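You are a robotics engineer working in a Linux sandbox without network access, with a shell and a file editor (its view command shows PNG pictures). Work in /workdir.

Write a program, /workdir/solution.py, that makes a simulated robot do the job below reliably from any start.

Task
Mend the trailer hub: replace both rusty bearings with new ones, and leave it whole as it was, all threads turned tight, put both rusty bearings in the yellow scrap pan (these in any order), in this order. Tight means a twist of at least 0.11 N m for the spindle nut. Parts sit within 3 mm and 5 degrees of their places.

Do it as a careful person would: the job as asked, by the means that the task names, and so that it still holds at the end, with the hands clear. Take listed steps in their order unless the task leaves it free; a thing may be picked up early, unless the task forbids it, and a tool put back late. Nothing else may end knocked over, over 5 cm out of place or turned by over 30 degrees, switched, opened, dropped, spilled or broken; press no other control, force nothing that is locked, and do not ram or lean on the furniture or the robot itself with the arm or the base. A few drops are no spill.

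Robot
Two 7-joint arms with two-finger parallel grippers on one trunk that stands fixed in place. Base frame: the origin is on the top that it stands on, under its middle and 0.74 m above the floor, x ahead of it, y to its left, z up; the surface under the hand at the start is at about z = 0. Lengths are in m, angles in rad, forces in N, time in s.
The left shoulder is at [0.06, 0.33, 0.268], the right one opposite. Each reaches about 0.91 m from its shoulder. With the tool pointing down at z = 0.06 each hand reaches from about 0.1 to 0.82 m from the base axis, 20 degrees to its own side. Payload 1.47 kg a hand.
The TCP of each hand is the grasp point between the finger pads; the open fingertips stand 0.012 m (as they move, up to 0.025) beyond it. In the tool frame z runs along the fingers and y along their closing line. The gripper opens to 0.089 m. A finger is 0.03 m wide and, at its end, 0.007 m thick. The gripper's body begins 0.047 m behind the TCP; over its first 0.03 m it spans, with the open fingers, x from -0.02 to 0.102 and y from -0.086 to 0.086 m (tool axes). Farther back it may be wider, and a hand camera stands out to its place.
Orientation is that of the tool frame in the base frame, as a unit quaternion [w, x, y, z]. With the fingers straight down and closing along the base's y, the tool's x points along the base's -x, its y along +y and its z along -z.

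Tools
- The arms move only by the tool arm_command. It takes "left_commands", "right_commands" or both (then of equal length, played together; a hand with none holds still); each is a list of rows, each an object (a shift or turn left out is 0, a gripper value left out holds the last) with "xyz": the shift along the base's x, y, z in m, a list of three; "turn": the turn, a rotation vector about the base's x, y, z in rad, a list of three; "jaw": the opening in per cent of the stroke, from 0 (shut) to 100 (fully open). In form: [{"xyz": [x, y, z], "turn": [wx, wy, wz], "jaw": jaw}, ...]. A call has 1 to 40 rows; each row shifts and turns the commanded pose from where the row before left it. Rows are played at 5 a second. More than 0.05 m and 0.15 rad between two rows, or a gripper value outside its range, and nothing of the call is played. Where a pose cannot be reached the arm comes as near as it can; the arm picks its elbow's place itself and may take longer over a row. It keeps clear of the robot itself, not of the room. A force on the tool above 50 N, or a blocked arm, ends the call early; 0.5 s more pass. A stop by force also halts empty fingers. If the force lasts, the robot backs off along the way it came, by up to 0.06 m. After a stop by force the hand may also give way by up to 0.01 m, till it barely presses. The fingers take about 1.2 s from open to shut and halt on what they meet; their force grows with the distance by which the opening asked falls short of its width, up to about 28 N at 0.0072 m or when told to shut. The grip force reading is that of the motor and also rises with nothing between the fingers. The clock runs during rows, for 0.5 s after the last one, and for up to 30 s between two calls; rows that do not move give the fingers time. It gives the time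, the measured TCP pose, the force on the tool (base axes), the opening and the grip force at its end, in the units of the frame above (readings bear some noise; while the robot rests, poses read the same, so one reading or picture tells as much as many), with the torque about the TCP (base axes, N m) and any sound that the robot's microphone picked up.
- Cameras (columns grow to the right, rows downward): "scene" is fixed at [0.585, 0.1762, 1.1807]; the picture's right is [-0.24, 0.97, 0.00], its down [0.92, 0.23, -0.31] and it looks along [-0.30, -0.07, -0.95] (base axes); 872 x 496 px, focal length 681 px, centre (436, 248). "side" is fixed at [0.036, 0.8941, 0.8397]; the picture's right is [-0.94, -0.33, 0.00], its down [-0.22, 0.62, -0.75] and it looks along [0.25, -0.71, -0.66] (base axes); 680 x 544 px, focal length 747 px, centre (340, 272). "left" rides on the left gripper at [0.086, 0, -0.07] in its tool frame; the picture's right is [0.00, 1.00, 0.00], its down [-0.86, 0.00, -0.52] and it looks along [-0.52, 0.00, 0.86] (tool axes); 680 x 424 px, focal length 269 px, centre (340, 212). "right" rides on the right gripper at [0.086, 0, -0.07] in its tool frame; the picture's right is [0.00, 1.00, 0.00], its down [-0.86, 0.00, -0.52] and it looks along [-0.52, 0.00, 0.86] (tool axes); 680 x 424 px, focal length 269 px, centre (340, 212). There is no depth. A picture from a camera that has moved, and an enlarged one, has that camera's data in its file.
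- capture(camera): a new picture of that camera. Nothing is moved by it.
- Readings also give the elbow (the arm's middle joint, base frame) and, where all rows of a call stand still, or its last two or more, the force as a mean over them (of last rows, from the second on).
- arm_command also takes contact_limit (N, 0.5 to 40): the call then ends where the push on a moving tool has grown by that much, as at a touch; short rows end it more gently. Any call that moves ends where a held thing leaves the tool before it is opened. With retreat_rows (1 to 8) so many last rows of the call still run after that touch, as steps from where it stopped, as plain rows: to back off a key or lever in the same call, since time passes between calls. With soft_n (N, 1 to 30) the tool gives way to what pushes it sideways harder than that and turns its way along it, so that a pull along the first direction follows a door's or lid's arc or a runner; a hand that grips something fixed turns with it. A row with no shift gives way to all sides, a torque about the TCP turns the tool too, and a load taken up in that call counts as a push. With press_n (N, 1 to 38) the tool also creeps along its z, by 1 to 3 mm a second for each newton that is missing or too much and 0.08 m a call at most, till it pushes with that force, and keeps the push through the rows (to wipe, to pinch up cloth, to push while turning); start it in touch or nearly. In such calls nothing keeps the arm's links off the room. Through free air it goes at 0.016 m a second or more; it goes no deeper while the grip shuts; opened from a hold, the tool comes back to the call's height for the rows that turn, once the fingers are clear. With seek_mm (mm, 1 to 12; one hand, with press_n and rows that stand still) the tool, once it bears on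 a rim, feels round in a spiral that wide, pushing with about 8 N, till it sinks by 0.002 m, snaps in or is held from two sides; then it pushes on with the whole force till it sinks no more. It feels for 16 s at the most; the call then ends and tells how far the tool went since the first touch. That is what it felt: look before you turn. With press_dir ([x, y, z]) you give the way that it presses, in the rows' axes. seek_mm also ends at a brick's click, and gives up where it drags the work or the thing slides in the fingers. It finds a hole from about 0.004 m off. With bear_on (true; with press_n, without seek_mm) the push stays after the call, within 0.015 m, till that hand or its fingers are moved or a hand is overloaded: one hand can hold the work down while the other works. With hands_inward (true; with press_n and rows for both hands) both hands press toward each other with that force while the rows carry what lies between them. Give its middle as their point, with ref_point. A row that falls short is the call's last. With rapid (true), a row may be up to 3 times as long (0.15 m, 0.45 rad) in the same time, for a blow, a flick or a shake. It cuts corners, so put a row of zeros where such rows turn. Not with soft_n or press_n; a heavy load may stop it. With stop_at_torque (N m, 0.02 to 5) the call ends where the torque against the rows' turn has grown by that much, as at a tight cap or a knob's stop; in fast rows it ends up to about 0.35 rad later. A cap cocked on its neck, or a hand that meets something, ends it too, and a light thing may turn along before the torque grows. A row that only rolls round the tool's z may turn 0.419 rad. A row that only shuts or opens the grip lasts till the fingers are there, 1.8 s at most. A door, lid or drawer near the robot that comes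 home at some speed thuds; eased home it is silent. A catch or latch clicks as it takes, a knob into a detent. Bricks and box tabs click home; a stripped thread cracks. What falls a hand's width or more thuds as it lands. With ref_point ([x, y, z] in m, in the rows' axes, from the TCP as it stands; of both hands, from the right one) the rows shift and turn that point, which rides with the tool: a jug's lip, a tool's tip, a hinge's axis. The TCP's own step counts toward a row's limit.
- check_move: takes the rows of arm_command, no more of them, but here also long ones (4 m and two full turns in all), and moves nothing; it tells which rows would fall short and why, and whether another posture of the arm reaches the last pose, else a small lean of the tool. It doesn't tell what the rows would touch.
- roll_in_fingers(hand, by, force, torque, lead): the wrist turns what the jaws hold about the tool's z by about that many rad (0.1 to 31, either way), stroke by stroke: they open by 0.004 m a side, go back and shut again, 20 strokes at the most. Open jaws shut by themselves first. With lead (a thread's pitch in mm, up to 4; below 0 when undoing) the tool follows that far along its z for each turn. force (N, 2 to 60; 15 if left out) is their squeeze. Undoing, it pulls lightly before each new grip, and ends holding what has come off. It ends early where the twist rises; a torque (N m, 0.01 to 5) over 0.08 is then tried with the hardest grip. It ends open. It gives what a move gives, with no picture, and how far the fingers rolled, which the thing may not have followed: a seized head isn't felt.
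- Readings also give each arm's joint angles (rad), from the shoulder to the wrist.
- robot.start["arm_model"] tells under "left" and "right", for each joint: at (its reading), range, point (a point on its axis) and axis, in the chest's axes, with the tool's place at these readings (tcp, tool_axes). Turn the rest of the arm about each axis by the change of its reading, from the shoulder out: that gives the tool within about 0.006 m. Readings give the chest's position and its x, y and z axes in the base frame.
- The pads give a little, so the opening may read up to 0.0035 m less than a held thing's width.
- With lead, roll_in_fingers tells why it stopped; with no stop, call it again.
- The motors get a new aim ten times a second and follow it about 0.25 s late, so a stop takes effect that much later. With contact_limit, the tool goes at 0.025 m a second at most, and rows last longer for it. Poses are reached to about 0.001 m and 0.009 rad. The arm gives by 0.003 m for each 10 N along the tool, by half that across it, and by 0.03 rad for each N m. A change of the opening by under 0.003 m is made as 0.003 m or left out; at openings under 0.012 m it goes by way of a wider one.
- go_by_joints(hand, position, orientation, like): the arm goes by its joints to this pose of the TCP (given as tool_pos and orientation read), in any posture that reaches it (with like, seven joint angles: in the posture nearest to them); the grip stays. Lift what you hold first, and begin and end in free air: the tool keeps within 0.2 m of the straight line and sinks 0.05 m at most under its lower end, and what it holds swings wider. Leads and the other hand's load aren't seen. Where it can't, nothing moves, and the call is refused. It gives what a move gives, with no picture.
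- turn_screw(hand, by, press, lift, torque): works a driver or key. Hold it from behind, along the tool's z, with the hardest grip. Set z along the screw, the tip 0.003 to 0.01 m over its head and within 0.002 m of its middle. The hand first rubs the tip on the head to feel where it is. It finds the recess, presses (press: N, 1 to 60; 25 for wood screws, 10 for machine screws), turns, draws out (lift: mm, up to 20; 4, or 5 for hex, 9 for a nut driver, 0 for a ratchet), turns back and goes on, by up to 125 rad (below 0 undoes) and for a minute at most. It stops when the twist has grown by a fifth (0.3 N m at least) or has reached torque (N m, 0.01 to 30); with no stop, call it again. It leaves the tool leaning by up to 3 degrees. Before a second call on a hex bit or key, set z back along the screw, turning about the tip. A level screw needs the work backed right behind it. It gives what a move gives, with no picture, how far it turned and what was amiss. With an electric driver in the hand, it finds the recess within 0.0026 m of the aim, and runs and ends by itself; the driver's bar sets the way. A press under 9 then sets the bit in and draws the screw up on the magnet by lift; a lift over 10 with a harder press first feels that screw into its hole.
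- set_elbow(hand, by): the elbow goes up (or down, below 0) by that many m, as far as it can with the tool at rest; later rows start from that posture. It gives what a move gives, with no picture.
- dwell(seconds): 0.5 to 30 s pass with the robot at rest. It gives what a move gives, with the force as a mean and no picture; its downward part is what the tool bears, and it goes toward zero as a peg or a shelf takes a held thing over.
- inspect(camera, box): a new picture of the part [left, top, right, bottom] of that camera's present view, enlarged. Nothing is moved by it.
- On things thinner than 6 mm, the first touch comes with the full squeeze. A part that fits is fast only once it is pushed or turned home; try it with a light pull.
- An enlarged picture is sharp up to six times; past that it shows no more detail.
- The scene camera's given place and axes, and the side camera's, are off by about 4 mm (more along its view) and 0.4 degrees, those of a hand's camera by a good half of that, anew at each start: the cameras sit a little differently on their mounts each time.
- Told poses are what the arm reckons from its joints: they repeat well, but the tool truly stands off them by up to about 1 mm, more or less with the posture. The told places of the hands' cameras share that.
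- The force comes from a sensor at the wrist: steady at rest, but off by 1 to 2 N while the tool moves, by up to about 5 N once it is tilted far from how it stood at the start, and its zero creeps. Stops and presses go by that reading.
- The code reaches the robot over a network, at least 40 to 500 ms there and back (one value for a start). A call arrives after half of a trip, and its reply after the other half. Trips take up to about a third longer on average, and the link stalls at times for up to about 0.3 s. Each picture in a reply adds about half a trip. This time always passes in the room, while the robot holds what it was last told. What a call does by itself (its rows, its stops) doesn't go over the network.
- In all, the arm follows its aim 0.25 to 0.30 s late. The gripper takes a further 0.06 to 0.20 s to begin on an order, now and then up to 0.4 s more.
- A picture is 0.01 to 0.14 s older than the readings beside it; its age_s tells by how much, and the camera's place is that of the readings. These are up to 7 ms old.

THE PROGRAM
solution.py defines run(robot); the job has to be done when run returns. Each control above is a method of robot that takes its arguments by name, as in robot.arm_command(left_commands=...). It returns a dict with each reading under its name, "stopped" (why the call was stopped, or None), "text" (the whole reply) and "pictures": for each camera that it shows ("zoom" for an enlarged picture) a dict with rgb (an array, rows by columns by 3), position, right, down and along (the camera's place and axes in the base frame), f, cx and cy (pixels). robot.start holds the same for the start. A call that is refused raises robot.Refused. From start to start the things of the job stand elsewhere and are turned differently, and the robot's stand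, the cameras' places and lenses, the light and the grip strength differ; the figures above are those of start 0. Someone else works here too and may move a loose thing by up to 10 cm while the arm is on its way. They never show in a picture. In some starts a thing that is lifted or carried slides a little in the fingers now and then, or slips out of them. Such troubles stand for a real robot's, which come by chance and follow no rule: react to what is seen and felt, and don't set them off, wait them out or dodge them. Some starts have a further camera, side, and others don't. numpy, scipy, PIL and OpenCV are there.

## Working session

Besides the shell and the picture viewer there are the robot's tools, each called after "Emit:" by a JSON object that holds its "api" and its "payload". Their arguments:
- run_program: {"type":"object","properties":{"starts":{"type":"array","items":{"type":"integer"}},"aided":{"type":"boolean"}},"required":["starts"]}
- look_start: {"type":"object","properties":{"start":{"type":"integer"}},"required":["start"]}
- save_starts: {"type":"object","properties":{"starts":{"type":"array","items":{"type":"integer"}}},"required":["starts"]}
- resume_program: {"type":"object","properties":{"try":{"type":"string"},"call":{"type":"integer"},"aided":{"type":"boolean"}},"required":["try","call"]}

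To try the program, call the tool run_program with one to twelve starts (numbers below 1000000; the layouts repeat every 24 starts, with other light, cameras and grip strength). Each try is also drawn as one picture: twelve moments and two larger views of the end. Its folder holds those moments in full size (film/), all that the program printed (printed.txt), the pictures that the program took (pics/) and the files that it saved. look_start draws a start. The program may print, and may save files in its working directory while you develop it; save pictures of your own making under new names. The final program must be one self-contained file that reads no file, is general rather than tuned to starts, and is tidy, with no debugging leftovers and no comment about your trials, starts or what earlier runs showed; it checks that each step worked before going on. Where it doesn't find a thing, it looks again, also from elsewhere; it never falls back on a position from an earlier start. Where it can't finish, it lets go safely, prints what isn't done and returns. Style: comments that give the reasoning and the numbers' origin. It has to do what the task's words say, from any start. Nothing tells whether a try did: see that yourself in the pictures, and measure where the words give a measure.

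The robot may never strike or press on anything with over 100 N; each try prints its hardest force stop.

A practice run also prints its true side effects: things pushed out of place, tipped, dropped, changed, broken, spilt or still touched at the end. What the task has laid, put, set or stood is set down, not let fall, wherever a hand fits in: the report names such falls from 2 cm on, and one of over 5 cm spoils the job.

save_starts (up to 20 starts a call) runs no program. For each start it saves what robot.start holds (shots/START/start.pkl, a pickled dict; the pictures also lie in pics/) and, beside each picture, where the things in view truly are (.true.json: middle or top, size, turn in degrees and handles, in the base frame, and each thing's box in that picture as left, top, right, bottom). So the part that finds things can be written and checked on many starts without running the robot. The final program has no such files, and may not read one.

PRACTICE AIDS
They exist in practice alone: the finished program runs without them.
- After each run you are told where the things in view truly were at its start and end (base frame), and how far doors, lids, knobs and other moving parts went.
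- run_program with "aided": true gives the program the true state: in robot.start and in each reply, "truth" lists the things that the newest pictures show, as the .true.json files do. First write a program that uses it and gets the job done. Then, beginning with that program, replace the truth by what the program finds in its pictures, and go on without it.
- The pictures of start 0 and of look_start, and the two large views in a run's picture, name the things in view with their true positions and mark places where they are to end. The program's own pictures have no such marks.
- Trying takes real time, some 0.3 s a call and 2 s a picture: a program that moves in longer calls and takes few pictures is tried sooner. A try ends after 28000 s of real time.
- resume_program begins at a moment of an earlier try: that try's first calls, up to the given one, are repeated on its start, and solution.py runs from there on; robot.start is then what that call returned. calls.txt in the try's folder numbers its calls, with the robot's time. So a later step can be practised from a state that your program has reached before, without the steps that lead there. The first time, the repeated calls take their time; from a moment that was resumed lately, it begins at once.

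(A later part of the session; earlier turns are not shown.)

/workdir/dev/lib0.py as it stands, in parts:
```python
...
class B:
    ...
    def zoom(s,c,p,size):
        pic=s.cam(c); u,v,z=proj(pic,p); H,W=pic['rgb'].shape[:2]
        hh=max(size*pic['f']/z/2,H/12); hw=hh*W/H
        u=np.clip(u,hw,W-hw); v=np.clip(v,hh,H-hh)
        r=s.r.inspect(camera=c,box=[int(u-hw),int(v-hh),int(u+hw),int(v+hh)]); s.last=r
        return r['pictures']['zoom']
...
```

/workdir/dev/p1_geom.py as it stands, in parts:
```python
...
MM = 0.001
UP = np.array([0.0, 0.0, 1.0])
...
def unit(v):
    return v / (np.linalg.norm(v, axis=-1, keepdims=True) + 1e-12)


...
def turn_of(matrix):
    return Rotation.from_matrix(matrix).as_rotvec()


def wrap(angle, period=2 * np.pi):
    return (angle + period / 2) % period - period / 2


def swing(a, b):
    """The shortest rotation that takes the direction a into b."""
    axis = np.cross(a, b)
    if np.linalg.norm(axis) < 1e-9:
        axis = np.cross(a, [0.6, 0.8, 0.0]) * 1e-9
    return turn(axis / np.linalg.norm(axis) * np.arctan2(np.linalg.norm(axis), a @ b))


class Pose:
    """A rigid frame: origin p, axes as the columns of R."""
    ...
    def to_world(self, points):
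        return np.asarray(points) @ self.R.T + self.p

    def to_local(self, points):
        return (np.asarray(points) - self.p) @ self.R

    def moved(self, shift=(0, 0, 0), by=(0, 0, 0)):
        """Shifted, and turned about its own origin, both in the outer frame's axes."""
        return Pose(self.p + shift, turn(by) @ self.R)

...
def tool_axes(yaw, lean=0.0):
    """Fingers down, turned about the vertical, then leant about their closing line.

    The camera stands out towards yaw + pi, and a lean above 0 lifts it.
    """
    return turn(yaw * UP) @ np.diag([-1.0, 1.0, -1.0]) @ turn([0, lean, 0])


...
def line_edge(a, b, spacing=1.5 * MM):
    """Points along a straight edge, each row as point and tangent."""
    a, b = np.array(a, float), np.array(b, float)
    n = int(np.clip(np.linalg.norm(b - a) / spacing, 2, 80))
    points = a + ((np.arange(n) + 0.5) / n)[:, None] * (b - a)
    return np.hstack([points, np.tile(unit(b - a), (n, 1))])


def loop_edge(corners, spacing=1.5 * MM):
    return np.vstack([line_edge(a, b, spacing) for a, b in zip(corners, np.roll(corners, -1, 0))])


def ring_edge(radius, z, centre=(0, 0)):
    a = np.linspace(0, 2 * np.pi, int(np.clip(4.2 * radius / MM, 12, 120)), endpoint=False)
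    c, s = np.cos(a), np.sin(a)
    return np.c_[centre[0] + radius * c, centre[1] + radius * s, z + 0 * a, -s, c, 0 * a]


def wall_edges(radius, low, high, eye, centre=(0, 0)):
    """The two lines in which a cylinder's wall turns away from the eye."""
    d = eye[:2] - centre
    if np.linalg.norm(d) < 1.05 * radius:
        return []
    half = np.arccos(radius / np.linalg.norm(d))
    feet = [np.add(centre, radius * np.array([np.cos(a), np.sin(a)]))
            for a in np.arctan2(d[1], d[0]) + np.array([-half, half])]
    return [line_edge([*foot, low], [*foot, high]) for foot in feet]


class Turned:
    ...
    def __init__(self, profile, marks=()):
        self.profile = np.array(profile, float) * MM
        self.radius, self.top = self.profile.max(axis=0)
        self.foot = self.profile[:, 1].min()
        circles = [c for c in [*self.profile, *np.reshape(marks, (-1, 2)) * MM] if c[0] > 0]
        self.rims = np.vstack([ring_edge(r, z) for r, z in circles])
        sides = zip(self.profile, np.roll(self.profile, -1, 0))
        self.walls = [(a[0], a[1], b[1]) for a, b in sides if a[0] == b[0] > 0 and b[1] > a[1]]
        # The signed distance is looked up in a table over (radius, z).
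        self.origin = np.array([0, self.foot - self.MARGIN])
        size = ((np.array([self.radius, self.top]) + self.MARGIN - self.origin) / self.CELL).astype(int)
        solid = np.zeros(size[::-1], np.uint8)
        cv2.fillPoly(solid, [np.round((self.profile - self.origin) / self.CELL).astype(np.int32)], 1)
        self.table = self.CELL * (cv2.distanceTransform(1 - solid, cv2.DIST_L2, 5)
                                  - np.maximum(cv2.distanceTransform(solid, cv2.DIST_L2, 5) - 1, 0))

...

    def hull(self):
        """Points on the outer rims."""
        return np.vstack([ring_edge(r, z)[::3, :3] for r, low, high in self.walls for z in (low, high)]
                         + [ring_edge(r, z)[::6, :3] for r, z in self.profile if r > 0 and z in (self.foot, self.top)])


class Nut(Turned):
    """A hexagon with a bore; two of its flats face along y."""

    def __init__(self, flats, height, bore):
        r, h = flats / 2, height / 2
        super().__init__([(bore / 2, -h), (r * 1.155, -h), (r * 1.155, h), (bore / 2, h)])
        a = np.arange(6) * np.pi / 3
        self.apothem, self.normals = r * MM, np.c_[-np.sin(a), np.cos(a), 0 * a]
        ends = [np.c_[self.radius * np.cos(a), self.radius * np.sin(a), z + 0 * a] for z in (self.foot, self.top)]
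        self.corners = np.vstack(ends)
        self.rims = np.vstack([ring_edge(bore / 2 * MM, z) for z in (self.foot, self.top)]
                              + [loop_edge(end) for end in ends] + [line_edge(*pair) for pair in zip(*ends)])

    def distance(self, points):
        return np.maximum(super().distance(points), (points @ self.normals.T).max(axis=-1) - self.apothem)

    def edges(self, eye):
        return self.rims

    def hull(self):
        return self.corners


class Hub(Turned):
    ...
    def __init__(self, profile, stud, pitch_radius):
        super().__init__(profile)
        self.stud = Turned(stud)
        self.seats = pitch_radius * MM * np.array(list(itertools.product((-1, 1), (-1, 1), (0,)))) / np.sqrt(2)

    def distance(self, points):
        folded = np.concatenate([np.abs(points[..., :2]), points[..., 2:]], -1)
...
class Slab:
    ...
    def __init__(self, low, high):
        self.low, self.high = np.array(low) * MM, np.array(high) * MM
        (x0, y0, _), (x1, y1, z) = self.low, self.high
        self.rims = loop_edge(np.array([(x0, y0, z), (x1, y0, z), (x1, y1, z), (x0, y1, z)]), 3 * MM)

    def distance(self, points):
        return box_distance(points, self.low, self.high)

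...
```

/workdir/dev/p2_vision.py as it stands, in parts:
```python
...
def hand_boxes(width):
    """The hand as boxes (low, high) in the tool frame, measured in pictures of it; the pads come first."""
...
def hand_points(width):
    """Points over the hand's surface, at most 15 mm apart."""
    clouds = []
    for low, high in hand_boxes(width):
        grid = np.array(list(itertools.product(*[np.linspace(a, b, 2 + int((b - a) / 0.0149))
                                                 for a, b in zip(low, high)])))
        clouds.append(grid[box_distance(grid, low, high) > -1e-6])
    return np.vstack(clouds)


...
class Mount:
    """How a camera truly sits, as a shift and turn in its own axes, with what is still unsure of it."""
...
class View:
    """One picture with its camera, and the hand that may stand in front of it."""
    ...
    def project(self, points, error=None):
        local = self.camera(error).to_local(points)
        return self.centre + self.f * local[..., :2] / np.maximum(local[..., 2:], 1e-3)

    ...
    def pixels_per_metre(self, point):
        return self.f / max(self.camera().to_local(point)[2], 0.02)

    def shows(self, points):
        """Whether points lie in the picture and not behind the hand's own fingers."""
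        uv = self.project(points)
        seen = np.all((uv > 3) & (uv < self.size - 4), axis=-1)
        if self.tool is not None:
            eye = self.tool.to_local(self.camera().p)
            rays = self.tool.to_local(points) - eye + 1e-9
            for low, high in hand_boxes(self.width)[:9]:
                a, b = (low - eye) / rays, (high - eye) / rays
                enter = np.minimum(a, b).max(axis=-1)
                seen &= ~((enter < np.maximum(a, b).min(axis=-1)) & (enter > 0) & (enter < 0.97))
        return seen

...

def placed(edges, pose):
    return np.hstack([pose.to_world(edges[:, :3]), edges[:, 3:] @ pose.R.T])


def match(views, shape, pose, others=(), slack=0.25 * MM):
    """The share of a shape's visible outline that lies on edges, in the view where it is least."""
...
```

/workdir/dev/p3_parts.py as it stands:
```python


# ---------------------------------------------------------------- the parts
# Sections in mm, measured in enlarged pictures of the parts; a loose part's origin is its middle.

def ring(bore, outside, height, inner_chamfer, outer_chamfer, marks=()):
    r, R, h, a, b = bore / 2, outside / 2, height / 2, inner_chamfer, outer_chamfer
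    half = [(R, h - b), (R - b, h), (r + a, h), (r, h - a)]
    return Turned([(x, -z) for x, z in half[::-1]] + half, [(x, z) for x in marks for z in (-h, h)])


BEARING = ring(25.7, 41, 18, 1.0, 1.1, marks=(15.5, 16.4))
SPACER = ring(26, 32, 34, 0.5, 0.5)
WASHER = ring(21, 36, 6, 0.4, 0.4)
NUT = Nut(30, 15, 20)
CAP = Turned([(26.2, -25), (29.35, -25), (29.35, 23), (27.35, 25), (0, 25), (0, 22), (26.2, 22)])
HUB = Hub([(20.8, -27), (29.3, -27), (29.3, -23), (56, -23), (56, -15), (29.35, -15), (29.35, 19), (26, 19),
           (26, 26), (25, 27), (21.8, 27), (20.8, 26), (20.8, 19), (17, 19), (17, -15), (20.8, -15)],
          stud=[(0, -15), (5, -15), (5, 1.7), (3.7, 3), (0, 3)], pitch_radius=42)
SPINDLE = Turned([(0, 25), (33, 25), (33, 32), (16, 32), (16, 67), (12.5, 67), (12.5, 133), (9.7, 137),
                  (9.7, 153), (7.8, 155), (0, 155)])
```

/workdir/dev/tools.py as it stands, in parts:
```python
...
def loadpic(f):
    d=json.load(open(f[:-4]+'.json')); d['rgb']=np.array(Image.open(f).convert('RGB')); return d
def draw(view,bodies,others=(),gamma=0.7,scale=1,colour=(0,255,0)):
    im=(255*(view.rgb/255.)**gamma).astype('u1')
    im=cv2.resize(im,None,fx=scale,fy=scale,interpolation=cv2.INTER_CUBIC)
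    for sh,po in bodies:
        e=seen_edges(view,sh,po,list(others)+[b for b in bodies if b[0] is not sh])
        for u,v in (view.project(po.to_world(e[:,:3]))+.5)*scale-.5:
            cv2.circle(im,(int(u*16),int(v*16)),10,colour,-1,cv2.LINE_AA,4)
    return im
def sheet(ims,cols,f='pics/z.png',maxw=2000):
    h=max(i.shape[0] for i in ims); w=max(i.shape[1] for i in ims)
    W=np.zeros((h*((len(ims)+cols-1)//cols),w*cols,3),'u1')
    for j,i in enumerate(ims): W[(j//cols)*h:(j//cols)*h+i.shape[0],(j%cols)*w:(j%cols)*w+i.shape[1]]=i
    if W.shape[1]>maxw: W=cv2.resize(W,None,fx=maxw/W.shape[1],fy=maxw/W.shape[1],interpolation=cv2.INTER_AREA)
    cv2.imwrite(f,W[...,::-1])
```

```bash
cd /workdir; python - <<'EOF'
import pickle,json,numpy as np,glob
np.set_printoptions(precision=3,suppress=True,linewidth=170)
d=json.load(open('shots/0/pics/000_scene.true.json')); print(str(d)[:1500])
for i in range(24):
    T={}
    for f in glob.glob(f'shots/{i}/pics/*.true.json'):
        d=json.load(open(f)); d=d['things'] if isinstance(d,dict) else d
        for t in d:
            if 'centre' in t: T[(t['name'],tuple(t['centre']))]=t
            else: print('   nocentre',str(t)[:200]) if i==0 else 0
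    L=[t for t in T.values() if 'leaflet' in t['name']][0]; P=[t for t in T.values() if 'pan' in t['name']]
    H=[t for t in T.values() if 'cap' in t['name']][0]
    P=P[0] if P else dict(centre=[.54,H['centre'][1]-.52],yaw='?')
    c=np.array(L['centre'][:2]); a=np.radians(L['yaw']); R=np.array([[np.cos(a),-np.sin(a)],[np.sin(a),np.cos(a)]])
    q=np.abs((np.array(P['centre'][:2])-c)@R)-np.array(L['size'][:2])/2
    print(i,H['centre'][:2],H['yaw'],L['centre'][:2],L['yaw'],P['centre'][:2],P['yaw'],'gap',np.linalg.norm(np.maximum(q,0)).round(3),[ (t['centre'],t.get('tilt')) for t in T.values() if 'new' in t['name']])
EOF
```

```text
{'time_s': 0.0, 'things': [{'name': 'new blue bearing', 'centre': [0.226, 0.197, 0.026], 'size': [0.041, 0.041, 0.018], 'yaw': -138.0, 'tilt': 0, 'foot_top_z': [0.017, 0.035], 'box': [485, 252, 509, 276]}, {'name': 'new blue bearing', 'centre': [0.308, -0.186, 0.024], 'size': [0.041, 0.041, 0.018], 'yaw': 92.0, 'tilt': 0, 'foot_top_z': [0.015, 0.033], 'box': [263, 250, 285, 269]}, {'name': 'hub body', 'centre': [0.24, 0.35, 0.1], 'size': [0.112, 0.112, 0.054], 'yaw': -90.0, 'tilt': 0, 'foot_top_z': [0.073, 0.127], 'box': [554, 251, 623, 318]}, {'name': 'dust cap', 'centre': [0.24, 0.35, 0.144], 'size': [0.059, 0.059, 0.05], 'yaw': -90.0, 'tilt': 0, 'foot_top_z': [0.119, 0.169], 'box': [575, 252, 618, 296]}, {'name': 'yellow scrap pan inside', 'top': [0.54, -0.17, 0.004], 'size': [0.14, 0.1], 'yaw': -90.0}, {'name': 'hub leaflet', 'centre': [0.546, 0.211, 0.133], 'size': [0.42, 0.193, 0.265], 'yaw': -100.0, 'tilt': 0, 'foot_top_z': [0.0, 0.265], 'box': [305, 345, 606, 496]}, {'name': 'axle stand', 'centre': [0.24, 0.35, 0.085], 'size': [0.16, 0.12, 0.14], 'yaw': -90.0, 'tilt': 0, 'foot_top_z': [0.015, 0.155], 'box': [529, 250, 632, 337]}, {'name':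 'hub board', 'centre': [0.28, 0.1, 0.009], 'size': [0.68, 0.22, 0.017], 'yaw': -90.0, 'tilt': 0, 'foot_top_z': [0.0, 0.017], 'box': [234, 200, 637, 391]}]}
   nocentre {'name': 'yellow scrap pan inside', 'top': [0.54, -0.17, 0.004], 'size': [0.14, 0.1], 'yaw': -90.0}
   nocentre {'name': 'yellow scrap pan inside', 'top': [0.54, -0.17, 0.004], 'size': [0.14, 0.1], 'yaw': -90.0}
   nocentre {'name': 'yellow scrap pan inside', 'top': [0.54, -0.17, 0.004], 'size': [0.14, 0.1], 'yaw': -90.0}
   nocentre {'name': 'yellow scrap pan inside', 'top': [0.54, -0.17, 0.004], 'size': [0.14, 0.1], 'yaw': -90.0}
0 [0.24, 0.35] -90.0 [0.546, 0.211] -100.0 [0.54, -0.17000000000000004] ? gap 0.166 [([0.226, 0.197, 0.026], 0), ([0.308, -0.186, 0.024], 0)]
1 [0.24, 0.25] -90.0 [0.532, 0.238] -82.0 [0.54, -0.27] ? gap 0.294 [([0.254, -0.175, 0.024], 0), ([0.246, -0.062, 0.026], 0)]
2 [0.24, 0.25] -90.0 [0.544, 0.214] -85.0 [0.54, -0.27] ? gap 0.272 [([0.328, -0.108, 0.026], 0), ([0.208, -0.092, 0.026], 0)]
3 [0.24, 0.35] -90.0 [0.519, 0.245] -93.0 [0.54, -0.17] -90.0 gap 0.203 [([0.301, -0.25, 0.019], 38), ([0.236, 0.12, 0.026], 0)]
4 [0.24, 0.25] -90.0 [0.514, 0.078] -88.0 [0.54, -0.27] ? gap 0.139 [([0.324, -0.109, 0.026], 0), ([0.16, -0.278, 0.018], 36)]
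5 [0.24, 0.25] -90.0 [0.548, 0.173] -103.0 [0.54, -0.27] ? gap 0.223 [([0.162, -0.064, 0.02], 46), ([0.259, -0.083, 0.026], 0)]
6 [0.24, 0.25] -90.0 [0.551, 0.205] -97.0 [0.54, -0.27] ? gap 0.263 [([0.187, -0.325, 0.024], 0), ([0.316, -0.216, 0.024], 0)]
7 [0.24, 0.25] -90.0 [0.517, 0.186] -86.0 [0.54, -0.27] -90.0 gap 0.246 [([0.336, -0.123, 0.026], 0), ([0.202, -0.168, 0.024], 0)]
8 [0.24, 0.25] -90.0 [0.539, 0.103] -91.0 [0.54, -0.27] ? gap 0.163 [([0.201, -0.05, 0.026], 0), ([0.331, -0.243, 0.024], 0)]
9 [0.24, 0.3] -90.0 [0.514, 0.261] -89.0 [0.54, -0.22000000000000003] ? gap 0.271 [([0.207, 0.043, 0.026], 0), ([0.223, -0.068, 0.026], 0)]
10 [0.24, 0.25] -90.0 [0.513, 0.175] -90.0 [0.54, -0.27] -90.0 gap 0.235 [([0.305, -0.317, 0.024], 0), ([0.333, -0.143, 0.026], 5)]
11 [0.24, 0.25] -90.0 [0.559, 0.22] -97.0 [0.54, -0.27] ? gap 0.279 [([0.254, -0.128, 0.026], 0), ([0.16, -0.234, 0.019], 36)]
12 [0.24, 0.25] -90.0 [0.517, 0.112] -89.0 [0.54, -0.27] ? gap 0.172 [([0.218, 0.105, 0.026], 0), ([0.293, -0.225, 0.024], 0)]
13 [0.24, 0.25] -90.0 [0.573, 0.256] -89.0 [0.54, -0.27] -90.0 gap 0.315 [([0.239, -0.261, 0.024], 0), ([0.218, -0.335, 0.024], 0)]
14 [0.24, 0.25] -90.0 [0.528, 0.26] -82.0 [0.54, -0.27] -90.0 gap 0.317 [([0.207, -0.091, 0.026], 0), ([0.311, -0.164, 0.024], 0)]
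15 [0.24, 0.25] -90.0 [0.511, 0.21] -91.0 [0.54, -0.27] ? gap 0.269 [([0.197, 0.039, 0.026], 0), ([0.159, -0.259, 0.018], 35)]
16 [0.24, 0.25] -90.0 [0.559, 0.217] -95.0 [0.54, -0.27] ? gap 0.277 [([0.199, 0.071, 0.026], 0), ([0.293, -0.223, 0.024], 0)]
17 [0.24, 0.25] -90.0 [0.529, 0.22] -94.0 [0.54, -0.27] ? gap 0.278 [([0.258, -0.318, 0.024], 0), ([0.235, -0.098, 0.026], 0)]
18 [0.24, 0.35] -90.0 [0.518, 0.306] -90.0 [0.54, -0.17000000000000004] ? gap 0.266 [([0.161, 0.005, 0.02], 40), ([0.254, -0.168, 0.024], 0)]
19 [0.24, 0.25] -90.0 [0.53, 0.199] -86.0 [0.54, -0.27] ? gap 0.259 [([0.236, -0.102, 0.026], 0), ([0.335, -0.266, 0.024], 0)]
20 [0.24, 0.25] -90.0 [0.543, 0.14] -81.0 [0.54, -0.27] ? gap 0.194 [([0.302, -0.259, 0.024], 0), ([0.159, -0.005, 0.018], 36)]
21 [0.24, 0.25] -90.0 [0.543, 0.193] -79.0 [0.54, -0.27] ? gap 0.244 [([0.281, -0.267, 0.024], 0), ([0.191, -0.085, 0.026], 0)]
22 [0.24, 0.25] -90.0 [0.547, 0.179] -96.0 [0.54, -0.27] ? gap 0.237 [([0.158, -0.157, 0.018], 32), ([0.295, -0.268, 0.024], 0)]
23 [0.24, 0.25] -90.0 [0.561, 0.175] -81.0 [0.54, -0.27] ? gap 0.226 [([0.236, -0.004, 0.026], 0), ([0.205, -0.223, 0.024], 0)]
```

```bash
cd /workdir; python - <<'EOF'
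import re
s=open('dev/p1_geom.py').read()
# surfaces instead of hulls
a=s.index('    def hull(self):\n        """Points on the outer rims."""'); b=s.index('class Nut(Turned)')
s=s[:a].rstrip()+'\n\n\n'+s[b:]
s=s.replace('''        # The signed distance is looked up''','''        section = loop_edge(np.c_[self.profile, 0 * self.profile[:, 0]])[:, :2]
        self.surface = np.vstack([ring_edge(r, z, most=240)[:, :3] for r, z in [*self.profile, *section]])
        # The signed distance is looked up''')
s=s.replace('''def ring_edge(radius, z, centre=(0, 0)):
    a = np.linspace(0, 2 * np.pi, int(np.clip(4.2 * radius / MM, 12, 120)), endpoint=False)
    c, s = np.cos(a), np.sin(a)
    return np.c_[centre[0] + radius * c, centre[1] + radius * s, z + 0 * a, -s, c, 0 * a]''','''def ring_edge(radius, z, most=120):
    a = np.linspace(0, 2 * np.pi, int(np.clip(4.2 * radius / MM, 12, most)), endpoint=False)
    c, s = np.cos(a), np.sin(a)
    return np.c_[radius * c, radius * s, z + 0 * a, -s, c, 0 * a]''')
s=s.replace('''def wall_edges(radius, low, high, eye, centre=(0, 0)):
    """The two lines in which a cylinder's wall turns away from the eye."""
    d = eye[:2] - centre
    if np.linalg.norm(d) < 1.05 * radius:
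        return []
    half = np.arccos(radius / np.linalg.norm(d))
    feet = [np.add(centre, radius * np.array([np.cos(a), np.sin(a)]))
            for a in np.arctan2(d[1], d[0]) + np.array([-half, half])]
    return [line_edge([*foot, low], [*foot, high]) for foot in feet]''','''def wall_edges(radius, low, high, eye):
    """The two lines in which a cylinder's wall turns away from the eye."""
    if np.hypot(*eye[:2]) < 1.05 * radius:
        return []
    angles = np.arctan2(eye[1], eye[0]) + np.arccos(radius / np.hypot(*eye[:2])) * np.array([-1, 1])
    return [line_edge([x, y, low], [x, y, high]) for x, y in radius * np.c_[np.cos(angles), np.sin(angles)]]''')
s=s.replace('''        self.corners = np.vstack(ends)
''','''        self.surface = self.surface[self.distance(self.surface) < 0.5 * MM]
''')
s=s.replace('''
    def hull(self):
        return self.corners
''','')
s=s.replace('''(0,)))) / np.sqrt(2)
''','''(0,)))) / np.sqrt(2)
        self.surface = np.vstack([self.surface] + [self.stud.surface + s for s in self.seats])
''')
s=s.replace('''(x0, y1, z)]), 3 * MM)
''','''(x0, y1, z)]), 3 * MM)
        self.surface = np.array(list(itertools.product(np.linspace(x0, x1, int((x1 - x0) / 0.0014) + 2),
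                                                       np.linspace(y0, y1, int((y1 - y0) / 0.0014) + 2), [z])))
''')
s=s.rstrip()+'''


class Group:
    """Several (shape, pose) members that move as one."""

    def __init__(self, members):
        self.members = members

    def distance(self, points):
        return np.min([shape.distance(pose.to_local(points)) for shape, pose in self.members], axis=0)

    def edges(self, eye):
        return np.vstack([placed(shape.edges(pose.to_local(eye)), pose) for shape, pose in self.members])
'''
s=s.replace('''def loop_edge(''','''def placed(edges, pose):
    return np.hstack([pose.to_world(edges[:, :3]), edges[:, 3:] @ pose.R.T])


def loop_edge(''')
open('dev/p1_geom.py','w').write(s)
v=open('dev/p2_vision.py').read()
v=v.replace('''def placed(edges, pose):
    return np.hstack([pose.to_world(edges[:, :3]), edges[:, 3:] @ pose.R.T])


''','')
v=v.replace('''    """Points over the hand's surface, at most 15 mm apart."""
    clouds = []
    for low, high in hand_boxes(width):
        grid = np.array(list(itertools.product(*[np.linspace(a, b, 2 + int((b - a) / 0.0149))
                                                 for a, b in zip(low, high)])))
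''','''    """Points over the hand's surface, at most 7 mm apart: closer than the thinnest thing around, a stud."""
    clouds = []
    for low, high in hand_boxes(width):
        lines = [np.linspace(a, b, 2 + int((b - a) / 0.007)) for a, b in zip(low, high)]
        grid = np.stack(np.meshgrid(*lines), -1).reshape(-1, 3)
''')
open('dev/p2_vision.py','w').write(v)
EOF
cat > dev/p4_arm.py <<'EOF'


# ---------------------------------------------------------------- one arm

class Trouble(Exception):
    """A step failed in a way that a new look and another try may mend."""


class Slipped(Trouble):
    """The part has left the fingers."""


def heading(tool):
    """The yaw, as tool_axes takes it, of a tool that may lean."""
    x = swing(tool.axis, -UP) @ tool.R[:, 0]
    return float(np.arctan2(-x[1], -x[0]))


def rows_through(poses, step, turn_step=0.14):
    """Rows for arm_command that lead through the poses, none longer than the steps."""
    rows = []
    for a, b in zip(poses, poses[1:]):
        shift, by = b.p - a.p, turn_of(b.R @ a.R.T)
        n = int(max(np.linalg.norm(shift) / step, np.linalg.norm(by) / turn_step)) + 1
        rows += [{"xyz": (shift / n).tolist(), "turn": (by / n).tolist()}] * n
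    return rows


class Arm:
    STROKE = 0.089
    GIVE = np.array([0.15, 0.15, 0.3]) * MM   # per newton, in the tool's axes, as the robot's data state

    def __init__(self, robot, name):
        self.robot, self.name = robot, name
        self.foot = np.add(robot.start["arm_model"][name]["point"][0], robot.start["chest position"])[:2]
        self.read(robot.start)
        self.mount = Mount(2.5 * MM, 0.005)
        self.first_view = View(robot.start["pictures"][name], self.mount, self.pose, self.width)
        self.held = None    # the part in the fingers
        self.hold = None    # its pose in the tool's frame

    def read(self, reply):
        w, x, y, z = reply[self.name + "_orientation"]
        self.pose = Pose(reply[self.name + "_tool_pos"], Rotation.from_quat([x, y, z, w]).as_matrix())
        self.force = np.array(reply[self.name + "_wrist_force"])
        self.torque = np.array(reply[self.name + "_torque"])
        self.width = reply[self.name + "_grip_width"]

    def play(self, rows, **options):
        """Play rows, and tell whether a force or torque stopped them."""
        for first in range(0, len(rows), 40):
            reply = self.robot.arm_command(**{self.name + "_commands": rows[first:first + 40]}, **options)
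            self.read(reply)
            trace(self, reply, rows, options)
            if self.held and ("left the tool" in reply["text"] or self.width < 0.8 * self.held.kind.width):
                raise Slipped(f"the {self.held.name} left the fingers")
            if reply["stopped"]:
                return True
            if "out of reach" in reply["text"]:
                self.shortfall = reply["text"]
        return False

    def set_jaws(self, width):
        self.play([{"jaw": float(np.clip(100 * width / self.STROKE, 0, 100))}])

    def rest(self):
        """Stand still for the mean of a few force readings."""
        self.play([{"xyz": [0, 0, 0]}] * 3)
        return self.force

    def shift(self, by, step=10 * MM, **options):
        return self.play(rows_through([self.pose, self.pose.moved(by)], step), **options)

    def settle(self, goal, tolerance=0.3 * MM):
        """Take up what a move in free air has left between the tool and its goal."""
        for _ in range(3):
            if np.linalg.norm(goal.p - self.pose.p) < tolerance and np.linalg.norm(goal.R - self.pose.R) < 0.007:
                return
            if self.play(rows_through([self.pose, goal], 10 * MM) + [{"xyz": [0, 0, 0]}], contact_limit=10):
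                break
        if np.linalg.norm(goal.p - self.pose.p) > 2 * MM or np.linalg.norm(goal.R - self.pose.R) > 0.04:
            raise Trouble(f"the {self.name} hand does not get to its place")

    def bearing_of(self, tool):
        """The direction from the arm's foot to its wrist, 0.2 m behind the TCP."""
        x, y = (tool.p - 0.2 * tool.axis)[:2] - self.foot
        return np.arctan2(y, x)

    def winding(self, tool):
        """About what the last joint reads: 0 with the camera facing away from the arm's foot, its stops near pi."""
        return wrap(heading(tool) - self.bearing_of(tool) - np.pi)

    def path(self, start, goal):
        """Poses along a line that stays off the arm's own foot, rolling the way that keeps the wrist off its stops."""
        roll = self.winding(goal) - self.winding(start) + wrap(self.bearing_of(goal) - self.bearing_of(start))
        nearest = min(0.2, *[np.linalg.norm(end.p[:2] - self.foot) for end in (start, goal)])
        count = int(max(np.linalg.norm(goal.p - start.p) / 0.02, abs(roll) / 0.12,
                        np.linalg.norm(goal.axis - start.axis) / 0.1)) + 2
        poses = []
        for t in np.linspace(0, 1, count):
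            p = start.p + t * (goal.p - start.p)
            p[:2] = self.foot + unit(p[:2] - self.foot) * max(np.linalg.norm(p[:2] - self.foot), nearest)
            axis = unit(start.axis + t * (goal.axis - start.axis))
            poses.append(Pose(p, swing(-UP, axis) @ tool_axes(heading(start) + t * roll)))
        return poses

    def can_follow(self, poses):
        """Ask the robot whether it reaches a way through the poses, thinned out to what one call takes."""
        poses = [self.pose] + [poses[i] for i in np.unique(np.linspace(0, len(poses) - 1, 39).round().astype(int))]
        rows = rows_through(poses, np.inf, np.inf)
        return "fall short" not in self.robot.check_move(**{self.name + "_commands": rows})["text"]

    def look(self, point=None, size=np.inf):
        """A picture from the hand's camera, enlarged to show so many metres around a point."""
        first = self.first_view
        if point is not None:
            point = first.tool.to_world(self.pose.to_local(point))
            reply = self.robot.inspect(camera=self.name, box=first.box_around(point, size))
        else:
            reply = self.robot.capture(camera=self.name)
        self.read(reply)
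        return View(reply["pictures"][self.name if point is None else "zoom"], self.mount, self.pose, self.width)
EOF
python - <<'EOF'
v=open('/workdir/dev/p2_vision.py').read()
v=v.replace('''    def shows(self, points):''','''    def box_around(self, point, size):
        """The box for an enlargement that shows so many metres from top to bottom; past six times it gains nothing."""
        half = self.size / 2 * np.clip(size * self.pixels_per_metre(point) / self.size[1], 1 / 6, 1)
        middle = np.clip(self.project(point), half, self.size - half)
        return [int(round(v)) for v in (*(middle - half), *(middle + half))]

    def shows(self, points):''')
open('/workdir/dev/p2_vision.py','w').write(v)
EOF
cat > dev/dbg.py <<'EOF'


import pickle, time as _time
np.set_printoptions(precision=4, suppress=True, linewidth=200)
CALLS=[0]
def trace(arm, reply, rows, options):
    extra=[l[:150] for l in reply['text'].split('\n') if not l.startswith(('left_','right_','time','chest','left joints','right joints'))]
    d=np.sum([r.get('xyz',[0,0,0]) for r in rows],0)*1000; w=np.sum([r.get('turn',[0,0,0]) for r in rows],0)
    print(f"   t{reply['time']:.0f} {arm.name[0]} n{len(rows)} d{np.round(d,1)} w{np.round(w,2)} {rows[0].get('jaw','')} {options or ''} -> {np.round(arm.pose.p*1000,1)} hd{heading(arm.pose):.2f} F{arm.force} T{arm.torque} w{arm.width*1000:.1f} j7 {reply[arm.name+'_joint angles'][6]:.2f}", extra or '')
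def truth(robot, names='', cam='scene'):
    r=robot.capture(camera=cam); T=r.get('truth',[]); T=T['things'] if isinstance(T,dict) else T
    for t in T:
        if any(k in t['name'] for k in names.split()): print('      TRUTH',t['name'],t.get('centre'),'yaw',t.get('yaw'),'tilt',t.get('tilt'))
    return T
EOF
cat > dev/e10.py <<'EOF'


def run(robot):
    L,R=Arm(robot,'left'),Arm(robot,'right')
    def go(a,goal,exact=True):
        a.play(rows_through(a.path(a.pose,goal),0.03)+[{"xyz":[0,0,0]}])
        if exact: a.settle(goal)
    go(R,Pose([.42,-.5,.36],tool_axes(-np.pi)),False)
    T=truth(robot,'cap stand'); H=np.array([t for t in T if 'cap' in t['name']][0]['centre'])*[1,1,0]
    go(L,Pose(H+[0,0,.33],tool_axes(-np.pi)),False)
    for yaw,lean,z in [(-np.pi,0,.22),(-np.pi*1.5,0,.22),(-np.pi*1.5,.5,.22),(-np.pi,-.4,.22),(-np.pi/2,0,.22),(-np.pi/2,.5,.22),(-np.pi*.75,0,.27)]:
        go(L,Pose(H+[0,0,z],tool_axes(yaw,lean)))
        print('winding',L.winding(L.pose))
        L.look(H+[0,0,.135],.11)
EOF
cat > dev/mk.sh <<'EOF'
#!/bin/bash
# usage: mk.sh piece...
cd /workdir/dev; cat p1_geom.py p2_vision.py p3_parts.py p4_arm.py "$@" > ../solution.py
EOF
chmod +x dev/mk.sh; dev/mk.sh dbg.py e10.py; python -c "
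import time;t=time.time();exec(open('/workdir/solution.py').read());print(time.time()-t,[len(s.surface) for s in (BEARING,HUB,CAP,SPINDLE,NUT)],len(hand_points(.05)))"
```

```text
0.6358809471130371 [2918, 18943, 10419, 9462, 946] 3986
```

Emit:
{"api": "run_program", "payload": {"starts": [2], "aided": true}}

```text
start 2: the program crashed; ended at 19 s after 8 calls; force stops 0; side effects: none; picture: runs/016_start2/film.png
truly, at the start (base frame, m): new blue bearing middle [0.328, -0.108, 0.026], turned -158.0 degrees; new blue bearing middle [0.208, -0.092, 0.026], turned 151.0 degrees; hub body middle [0.24, 0.25, 0.1], turned -90.0 degrees; dust cap middle [0.24, 0.25, 0.144], turned -90.0 degrees; yellow scrap pan inside top [0.54, -0.27, 0.004], turned -90.0 degrees; axle stand middle [0.24, 0.25, 0.085], turned -90.0 degrees; hub leaflet middle [0.544, 0.214, 0.133], turned -85.0 degrees; hub board middle [0.28, 0.0, 0.009], turned -90.0 degrees
truly, at the end (base frame, m): new blue bearing middle [0.328, -0.108, 0.026], turned -158.0 degrees; new blue bearing middle [0.208, -0.092, 0.026], turned 151.0 degrees; hub body middle [0.24, 0.25, 0.1], turned -90.0 degrees; dust cap middle [0.24, 0.25, 0.144], turned -90.0 degrees; yellow scrap pan inside top [0.54, -0.27, 0.004], turned -90.0 degrees; axle stand middle [0.24, 0.25, 0.085], turned -90.0 degrees; hub leaflet middle [0.544, 0.214, 0.133], turned -85.0 degrees; hub board middle [0.28, 0.0, 0.009], turned -90.0 degrees; yellow scrap pan middle [0.54, -0.27, 0.014], turned -90.0 degrees
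   t6 r n28 d[  35.6 -426.5  -27.5] w[ 0.    0.   -3.14]   -> [ 419.4 -500.6  360.8] hd3.13 F[0.  0.1 0.1] T[-0.01  0.    0.  ] w88.7 j7 -0.37 
      TRUTH dust cap [0.24, 0.25, 0.144] yaw -90.0 tilt 0
      TRUTH axle stand [0.24, 0.25, 0.085] yaw -90.0 tilt 0
   t13 l n28 d[-96.3  49.5 -22.8] w[-0.   -0.    3.14]   -> [239.1 248.6 330.9] hd3.14 F[-0.2  0.2  0.1] T[-0.02 -0.04 -0.01] w88.7 j7 0.24 
   t15 l n7 d[   0.9    1.4 -110.9] w[-0.    0.01  0.  ]   -> [239.7 250.2 219.8] hd3.14 F[-0.4  0.1  0.1] T[-0.01 -0.07  0.01] w88.7 j7 0.23 
   t16 l n2 d[ 0.3 -0.2  0.2] w[ 0.   -0.01  0.  ]  {'contact_limit': 10} -> [239.7 250.1 220. ] hd-3.14 F[-0.1  0.2  0. ] T[-0.04 -0.01 -0.01] w88.7 j7 0.24 
   t18 l n2 d[ 0.3 -0.1  0. ] w[-0.01 -0.   -0.01]  {'contact_limit': 10} -> [240.4 249.5 220.1] hd3.14 F[0.1 0.1 0. ] T[-0.01  0.01 -0.01] w88.7 j7 0.23 
   t19 l n2 d[-0.4  0.5 -0.1] w[0.01 0.   0.  ]  {'contact_limit': 10} -> [240.3 250.6 220. ] hd3.14 F[0.  0.2 0.1] T[-0.02  0.   -0.01] w88.7 j7 0.23 
winding 0.41813024039222224
Traceback (most recent call last):
  File "solution.py", line 634, in run
    L.look(H+[0,0,.135],.11)
    ~~~~~~^^^^^^^^^^^^^^^^^^
  File "solution.py", line 605, in look
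    self.read(reply)
    ~~~~~~~~~^^^^^^^
  File "solution.py", line 527, in read
    w, x, y, z = reply[self.name + "_orientation"]
                 ~~~~~^^^^^^^^^^^^^^^^^^^^^^^^^^^^
KeyError: 'left_orientation'
```

```bash
cd /workdir; python - <<'EOF'
s=open('dev/p4_arm.py').read()
s=s.replace('''        self.read(reply)
        return View(reply''','''        return View(reply''').replace('tolerance=0.3 * MM','tolerance=0.5 * MM').replace('< 0.007:','< 0.012:')
open('dev/p4_arm.py','w').write(s)
EOF
dev/mk.sh dbg.py e10.py
```

```text
(no output)
```

Emit:
{"api": "run_program", "payload": {"starts": [2,0], "aided": true}}

```text
start 2: the program ran to its end; ended at 52 s after 32 calls; force stops 0; side effects: none; picture: runs/017_start2/film.png
truly, at the start (base frame, m): new blue bearing middle [0.328, -0.108, 0.026], turned -158.0 degrees; new blue bearing middle [0.208, -0.092, 0.026], turned 151.0 degrees; hub body middle [0.24, 0.25, 0.1], turned -90.0 degrees; dust cap middle [0.24, 0.25, 0.144], turned -90.0 degrees; yellow scrap pan inside top [0.54, -0.27, 0.004], turned -90.0 degrees; axle stand middle [0.24, 0.25, 0.085], turned -90.0 degrees; hub leaflet middle [0.544, 0.214, 0.133], turned -85.0 degrees; hub board middle [0.28, 0.0, 0.009], turned -90.0 degrees
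truly, at the end (base frame, m): new blue bearing middle [0.328, -0.108, 0.026], turned -158.0 degrees; new blue bearing middle [0.208, -0.092, 0.026], turned 151.0 degrees; hub body middle [0.24, 0.25, 0.1], turned -90.0 degrees; dust cap middle [0.24, 0.25, 0.144], turned -90.0 degrees; yellow scrap pan inside top [0.54, -0.27, 0.004], turned -90.0 degrees; axle stand middle [0.24, 0.25, 0.085], turned -90.0 degrees; hub leaflet middle [0.544, 0.214, 0.133], turned -85.0 degrees; hub board middle [0.28, 0.0, 0.009], turned -90.0 degrees; yellow scrap pan middle [0.54, -0.27, 0.014], turned -90.0 degrees
. ] w[-0.01 -0.    0.  ]  {'contact_limit': 10} -> [239.9 250.1 219.8] hd1.57 F[0.1 0.2 0.2] T[-0.03  0.01 -0.01] w88.7 j7 -0.99 
winding -1.1519183339816264
   t27 l n6 d[ 0.1 -0.1  0.2] w[-0.5  0.  -0. ]   -> [240.2 249.4 220. ] hd1.57 F[0.  0.1 0.3] T[-0.01  0.02  0.02] w88.7 j7 -1.24 
   t28 l n2 d[-0.2  0.6  0. ] w[0. 0. 0.]  {'contact_limit': 10} -> [239.9 250.7 219.8] hd1.57 F[-0.2  0.1  0.2] T[-0.01 -0.02  0.02] w88.7 j7 -1.24 
   t30 l n2 d[ 0.1 -0.7  0.2] w[0. 0. 0.]  {'contact_limit': 10} -> [239.9 249.3 219.5] hd1.58 F[0.  0.3 0.6] T[-0.03  0.03  0.01] w88.7 j7 -1.24 
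   t31 l n2 d[0.1 0.7 0.5] w[ 0.    0.   -0.01]  {'contact_limit': 10} -> [239.9 250.3 220.3] hd1.57 F[-0.1  0.1  0. ] T[-0.02  0.    0.02] w88.7 j7 -1.24 
winding -1.6580684026691226
   t35 l n15 d[ 0.1 -0.3 -0.3] w[0.81 0.77 1.36]   -> [239.6 250.2 220.1] hd3.14 F[-0.5  0.  -0.2] T[ 0.   -0.06 -0.01] w88.7 j7 0.25 
winding 0.3029610887830776
   t39 l n15 d[ 0.4 -0.2 -0.1] w[ 0.3  -0.4   1.53]   -> [239.6 250.3 219.9] hd-1.57 F[ 0.1 -0.1  0. ] T[0.02 0.01 0.01] w88.7 j7 1.60 
   t40 l n2 d[ 0.4 -0.3  0.1] w[-0.    0.01  0.  ]  {'contact_limit': 10} -> [240.6 249.4 220. ] hd-1.57 F[-0.1  0.1 -0.1] T[-0.01 -0.02 -0.01] w88.7 j7 1.60 
   t41 l n2 d[-0.6  0.6  0. ] w[ 0.   -0.01  0.  ]  {'contact_limit': 10} -> [239.7 250.4 219.9] hd-1.57 F[-0.3 -0.3  0.3] T[ 0.06 -0.04  0.  ] w88.7 j7 1.59 
   t42 l n2 d[ 0.3 -0.4  0.1] w[0. 0. 0.]  {'contact_limit': 10} -> [240.  250.1 220.3] hd-1.57 F[ 0.  -0.3  0.1] T[ 0.04 -0.01  0.  ] w88.7 j7 1.60 
winding 1.9894671054028912
   t44 l n6 d[ 0.  -0.1 -0.3] w[0.5 0.  0. ]   -> [240.3 249.6 220.2] hd-1.57 F[-0.1 -0.4 -0.1] T[ 0.08 -0.03 -0.02] w88.7 j7 1.81 
   t46 l n2 d[-0.3  0.4 -0.2] w[ 0. -0. -0.]  {'contact_limit': 10} -> [240.2 249.8 220.1] hd-1.57 F[ 0.  -0.5 -0.1] T[ 0.1  -0.01 -0.02] w88.7 j7 1.81 
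winding 2.3433188343634193
   t48 l n8 d[-0.2  0.2 49.9] w[-0.5   0.19 -0.75]   -> [239.8 250.6 269.7] hd-2.36 F[0.  0.  0.2] T[ 0.01  0.01 -0.01] w88.7 j7 0.99 
   t50 l n2 d[ 0.2 -0.6  0.3] w[-0.    0.01 -0.  ]  {'contact_limit': 10} -> [239.9 249.4 270.1] hd-2.36 F[ 0.  -0.2 -0.3] T[0.05 0.01 0.  ] w88.7 j7 1.00 
   t51 l n2 d[ 0.1  0.6 -0.1] w[-0. -0. -0.]  {'contact_limit': 10} -> [240.7 249.9 270.2] hd-2.36 F[ 0.  -0.5  0. ] T[ 0.08 -0.01  0.  ] w88.7 j7 0.99 
   t52 l n2 d[-0.7  0.1 -0.2] w[-0. -0. -0.]  {'contact_limit': 10} -> [239.6 251.  270.1] hd-2.35 F[ 0.  -0.3 -0.1] T[ 0.05  0.   -0.01] w88.7 j7 0.99 
winding 1.1917981399540816

start 0: the program ran to its end; ended at 40 s after 22 calls; force stops 0; side effects: none; picture: runs/017_start0/film.png
truly, at the start (base frame, m): new blue bearing middle [0.226, 0.197, 0.026], turned -138.0 degrees; new blue bearing middle [0.308, -0.186, 0.024], turned 92.0 degrees; hub body middle [0.24, 0.35, 0.1], turned -90.0 degrees; dust cap middle [0.24, 0.35, 0.144], turned -90.0 degrees; yellow scrap pan inside top [0.54, -0.17, 0.004], turned -90.0 degrees; hub leaflet middle [0.546, 0.211, 0.133], turned -100.0 degrees; axle stand middle [0.24, 0.35, 0.085], turned -90.0 degrees; hub board middle [0.28, 0.1, 0.009], turned -90.0 degrees
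truly, at the end (base frame, m): new blue bearing middle [0.226, 0.197, 0.026], turned -138.0 degrees; new blue bearing middle [0.308, -0.186, 0.024], turned 92.0 degrees; hub body middle [0.24, 0.35, 0.1], turned -90.0 degrees; dust cap middle [0.24, 0.35, 0.144], turned -90.0 degrees; yellow scrap pan inside top [0.54, -0.17, 0.004], turned -90.0 degrees; axle stand middle [0.24, 0.35, 0.085], turned -90.0 degrees; hub board middle [0.28, 0.1, 0.009], turned -90.0 degrees; hub leaflet middle [0.546, 0.211, 0.133], turned -100.0 degrees
   t6 r n28 d[  28.3 -502.2  -35.7] w[ 0.   -0.   -3.13]   -> [ 418.5 -500.6  361. ] hd-3.14 F[0.3 0.1 0.2] T[-0.01  0.04  0.  ] w88.8 j7 -0.37 
      TRUTH dust cap [0.24, 0.35, 0.144] yaw -90.0 tilt 0
      TRUTH axle stand [0.24, 0.35, 0.085] yaw -90.0 tilt 0
   t13 l n28 d[-152.1 -184.7  -33.7] w[ 0.    0.   -3.14]   -> [240.5 351.3 331.1] hd3.14 F[-0.2 -0.1 -0.2] T[ 0.01 -0.03  0.  ] w88.8 j7 0.14 
   t15 l n7 d[  -0.5   -1.3 -111.1] w[-0. -0.  0.]   -> [239.7 349.7 219.6] hd3.14 F[-0.2  0.1 -0.3] T[-0.02 -0.04  0.  ] w88.8 j7 0.14 
   t16 l n2 d[0.3 0.3 0.4] w[-0.  0.  0.]  {'contact_limit': 10} -> [240.8 350.3 220.8] hd3.14 F[-0.2 -0.1  0. ] T[ 0.   -0.04  0.  ] w88.8 j7 0.14 
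   t17 l n2 d[-0.8 -0.3 -0.8] w[0.01 0.   0.  ]  {'contact_limit': 10} -> [239.7 349.8 219.6] hd-3.14 F[-0.3  0.1  0. ] T[-0.02 -0.06  0.  ] w88.8 j7 0.15 
   t18 l n2 d[0.3 0.2 0.4] w[-0.    0.   -0.01]  {'contact_limit': 10} -> [239.8 350.  219.7] hd3.14 F[-0.3  0.1  0.1] T[-0.02 -0.04  0.  ] w88.8 j7 0.14 
winding -0.1187824243822897
   t22 l n15 d[0.2 0.  0.3] w[ 0.   -0.01 -1.57]   -> [240.2 350.2 219.9] hd1.57 F[-0.1  0.1  0. ] T[-0.03 -0.03  0.  ] w88.8 j7 -1.04 
winding -1.6858222947282795
   t25 l n6 d[-0.2 -0.2  0.1] w[-0.5  0.  -0. ]   -> [240.3 349.5 219.9] hd1.57 F[-0.4 -0.7  0.1] T[ 0.1  -0.07  0.03] w88.8 j7 -1.21 
   t26 l n2 d[-0.3  0.5  0.1] w[-0. -0.  0.]  {'contact_limit': 10} -> [240.1 350.4 219.9] hd1.57 F[-0.5 -0.5  0.1] T[ 0.07 -0.08  0.04] w88.8 j7 -1.21 
winding -2.1397740851697513
   t30 l n15 d[-0.1 -0.4  0.1] w[0.8  0.78 1.36]   -> [239.8 350.7 220. ] hd-3.14 F[-0.1  0.   0.1] T[-0.01 -0.06 -0.02] w88.8 j7 0.19 
   t31 l n2 d[ 0.2 -0.7  0. ] w[-0.    0.01  0.  ]  {'contact_limit': 10} -> [240.1 349.9 219.8] hd3.14 F[-0.3 -0.1  0. ] T[ 0.   -0.07 -0.02] w88.8 j7 0.19 
winding -0.08166964898391571
   t35 l n15 d[-0.1  0.1  0.2] w[ 0.31 -0.4   1.53]   -> [239.8 349.9 219.9] hd-1.56 F[-0.2 -0.2  0. ] T[ 0.03 -0.04 -0.01] w88.8 j7 1.49 
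winding 1.4663099872597645
   t37 l n6 d[0.2 0.1 0.1] w[ 0.5   0.   -0.01]   -> [239.7 349.9 220.2] hd-1.57 F[ 0.  -0.1 -0.5] T[ 0.03 -0.01 -0.01] w88.8 j7 1.75 
winding 1.973110856409729
   t40 l n8 d[ 0.3  0.1 49.8] w[-0.5   0.19 -0.75]   -> [240.1 350.2 269.6] hd-2.36 F[-0.4 -0.2 -0.5] T[ 0.02 -0.08  0.  ] w88.8 j7 0.88 
winding 0.6720705838866703
```

```bash
cd /workdir; sed -i 's/pitch_radius=42/pitch_radius=43.5/' dev/p3_parts.py; cat > dev/t4.py <<'EOF'
for f in ('p1_geom','p2_vision','p3_parts','tools'): exec(open(f'dev/{f}.py').read())
import time
ims=[]
for D,y in (('runs/017_start2',.25),('runs/017_start0',.35)):
    m=Mount(.0025,.005)
    vs=[View(loadpic(f),m) for f in sorted(glob.glob(D+'/pics/*zoom.png'))]
    G=Group([(CAP,Pose([0,0,.144])),(HUB,Pose([0,0,.1])),(SPINDLE,Pose())])
    for sub in ([0,1,2,3,4,5,6],[0,1,4],[0,2,5],[1,3,4]):
        m.__init__(.0025,.005)
        t=time.time()
        v=[vs[i] for i in sub]
        p=fit(v,G,Pose([.24,y,0]),np.array([.005,.005,.001,.003,.003,.1]),windows=(4,2.5,1.5,.8,.4,.2),calibrate=True)
        print(sub,p.p*1000,turn_of(p.R),m.error*1000,np.sqrt(np.diag(m.covariance))*1000,match(v,G,p),time.time()-t)
        if len(sub)==7: ims+=[draw(vs[i],[(G,p)]) for i in (0,2,3)]
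sheet(ims,3)
EOF
python dev/t4.py
```

```text
[0, 1, 2, 3, 4, 5, 6] [240.9754 250.0936  -2.5192] [-0.0024  0.0027  0.0037] [-3.6709  0.4392 -2.5256  4.9335 -1.6226  5.1531] [0.1495 0.1908 0.114  0.9031 0.7612 0.9111] 0.3778643017611736 6.730662822723389
[0, 1, 4] [241.2356 250.3802  -0.7851] [0.0008 0.0006 0.0039] [-3.4203  3.1205 -3.7732 13.3647 -2.4509  0.0087] [0.4542 0.5382 0.8056 1.3884 2.6739 4.273 ] 0.44377147970257996 2.503734588623047
[0, 2, 5] [241.029  250.2508  -1.9657] [-0.0005  0.002   0.0086] [-3.1305  0.0397 -2.5863  3.0729 -3.8267  3.7989] [0.248  0.2662 0.2227 1.3028 1.2161 1.7859] 0.4166844729039124 2.6250646114349365
[1, 3, 4] [241.3731 250.2947  -1.1668] [ 0.0006 -0.0003 -0.0026] [-2.7855  2.3813 -3.6406 10.2113 -6.1375  4.2684] [0.2628 0.3605 0.2225 1.6217 1.5201 1.9756] 0.3869958993115541 2.70633864402771
[0, 1, 2, 3, 4, 5, 6] [238.9369 348.9543  -2.6565] [-0.0016  0.0043  0.0042] [-1.2492  1.8114 -1.1939 10.226   3.7616 -0.9462] [0.1404 0.1663 0.1131 0.7891 0.7236 0.8866] 0.38363958431911466 6.206251621246338
[0, 1, 4] [239.1418 349.0809  -0.739 ] [ 0.0001  0.002  -0.004 ] [-0.7535  3.9034 -2.6912 15.9735  1.0041  0.7797] [0.4433 0.5245 0.8013 1.2546 2.6474 4.2673] 0.47248694082305775 2.5640368461608887
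[0, 2, 5] [238.9664 349.0762  -2.4174] [-0.0001  0.0051  0.0027] [-0.972   1.3211 -1.3528  7.7391  2.4677 -2.632 ] [0.2349 0.2415 0.2168 1.1857 1.1611 1.7061] 0.42622625016666865 2.1164324283599854
[1, 3, 4] [239.2507 349.0466  -1.2253] [-0.0001  0.0009 -0.003 ] [-0.7657  3.5243 -2.3075 15.3855  1.0813  0.5265] [0.2446 0.3027 0.2303 1.392  1.4426 1.9116] 0.4032605942774166 1.5618946552276611
```

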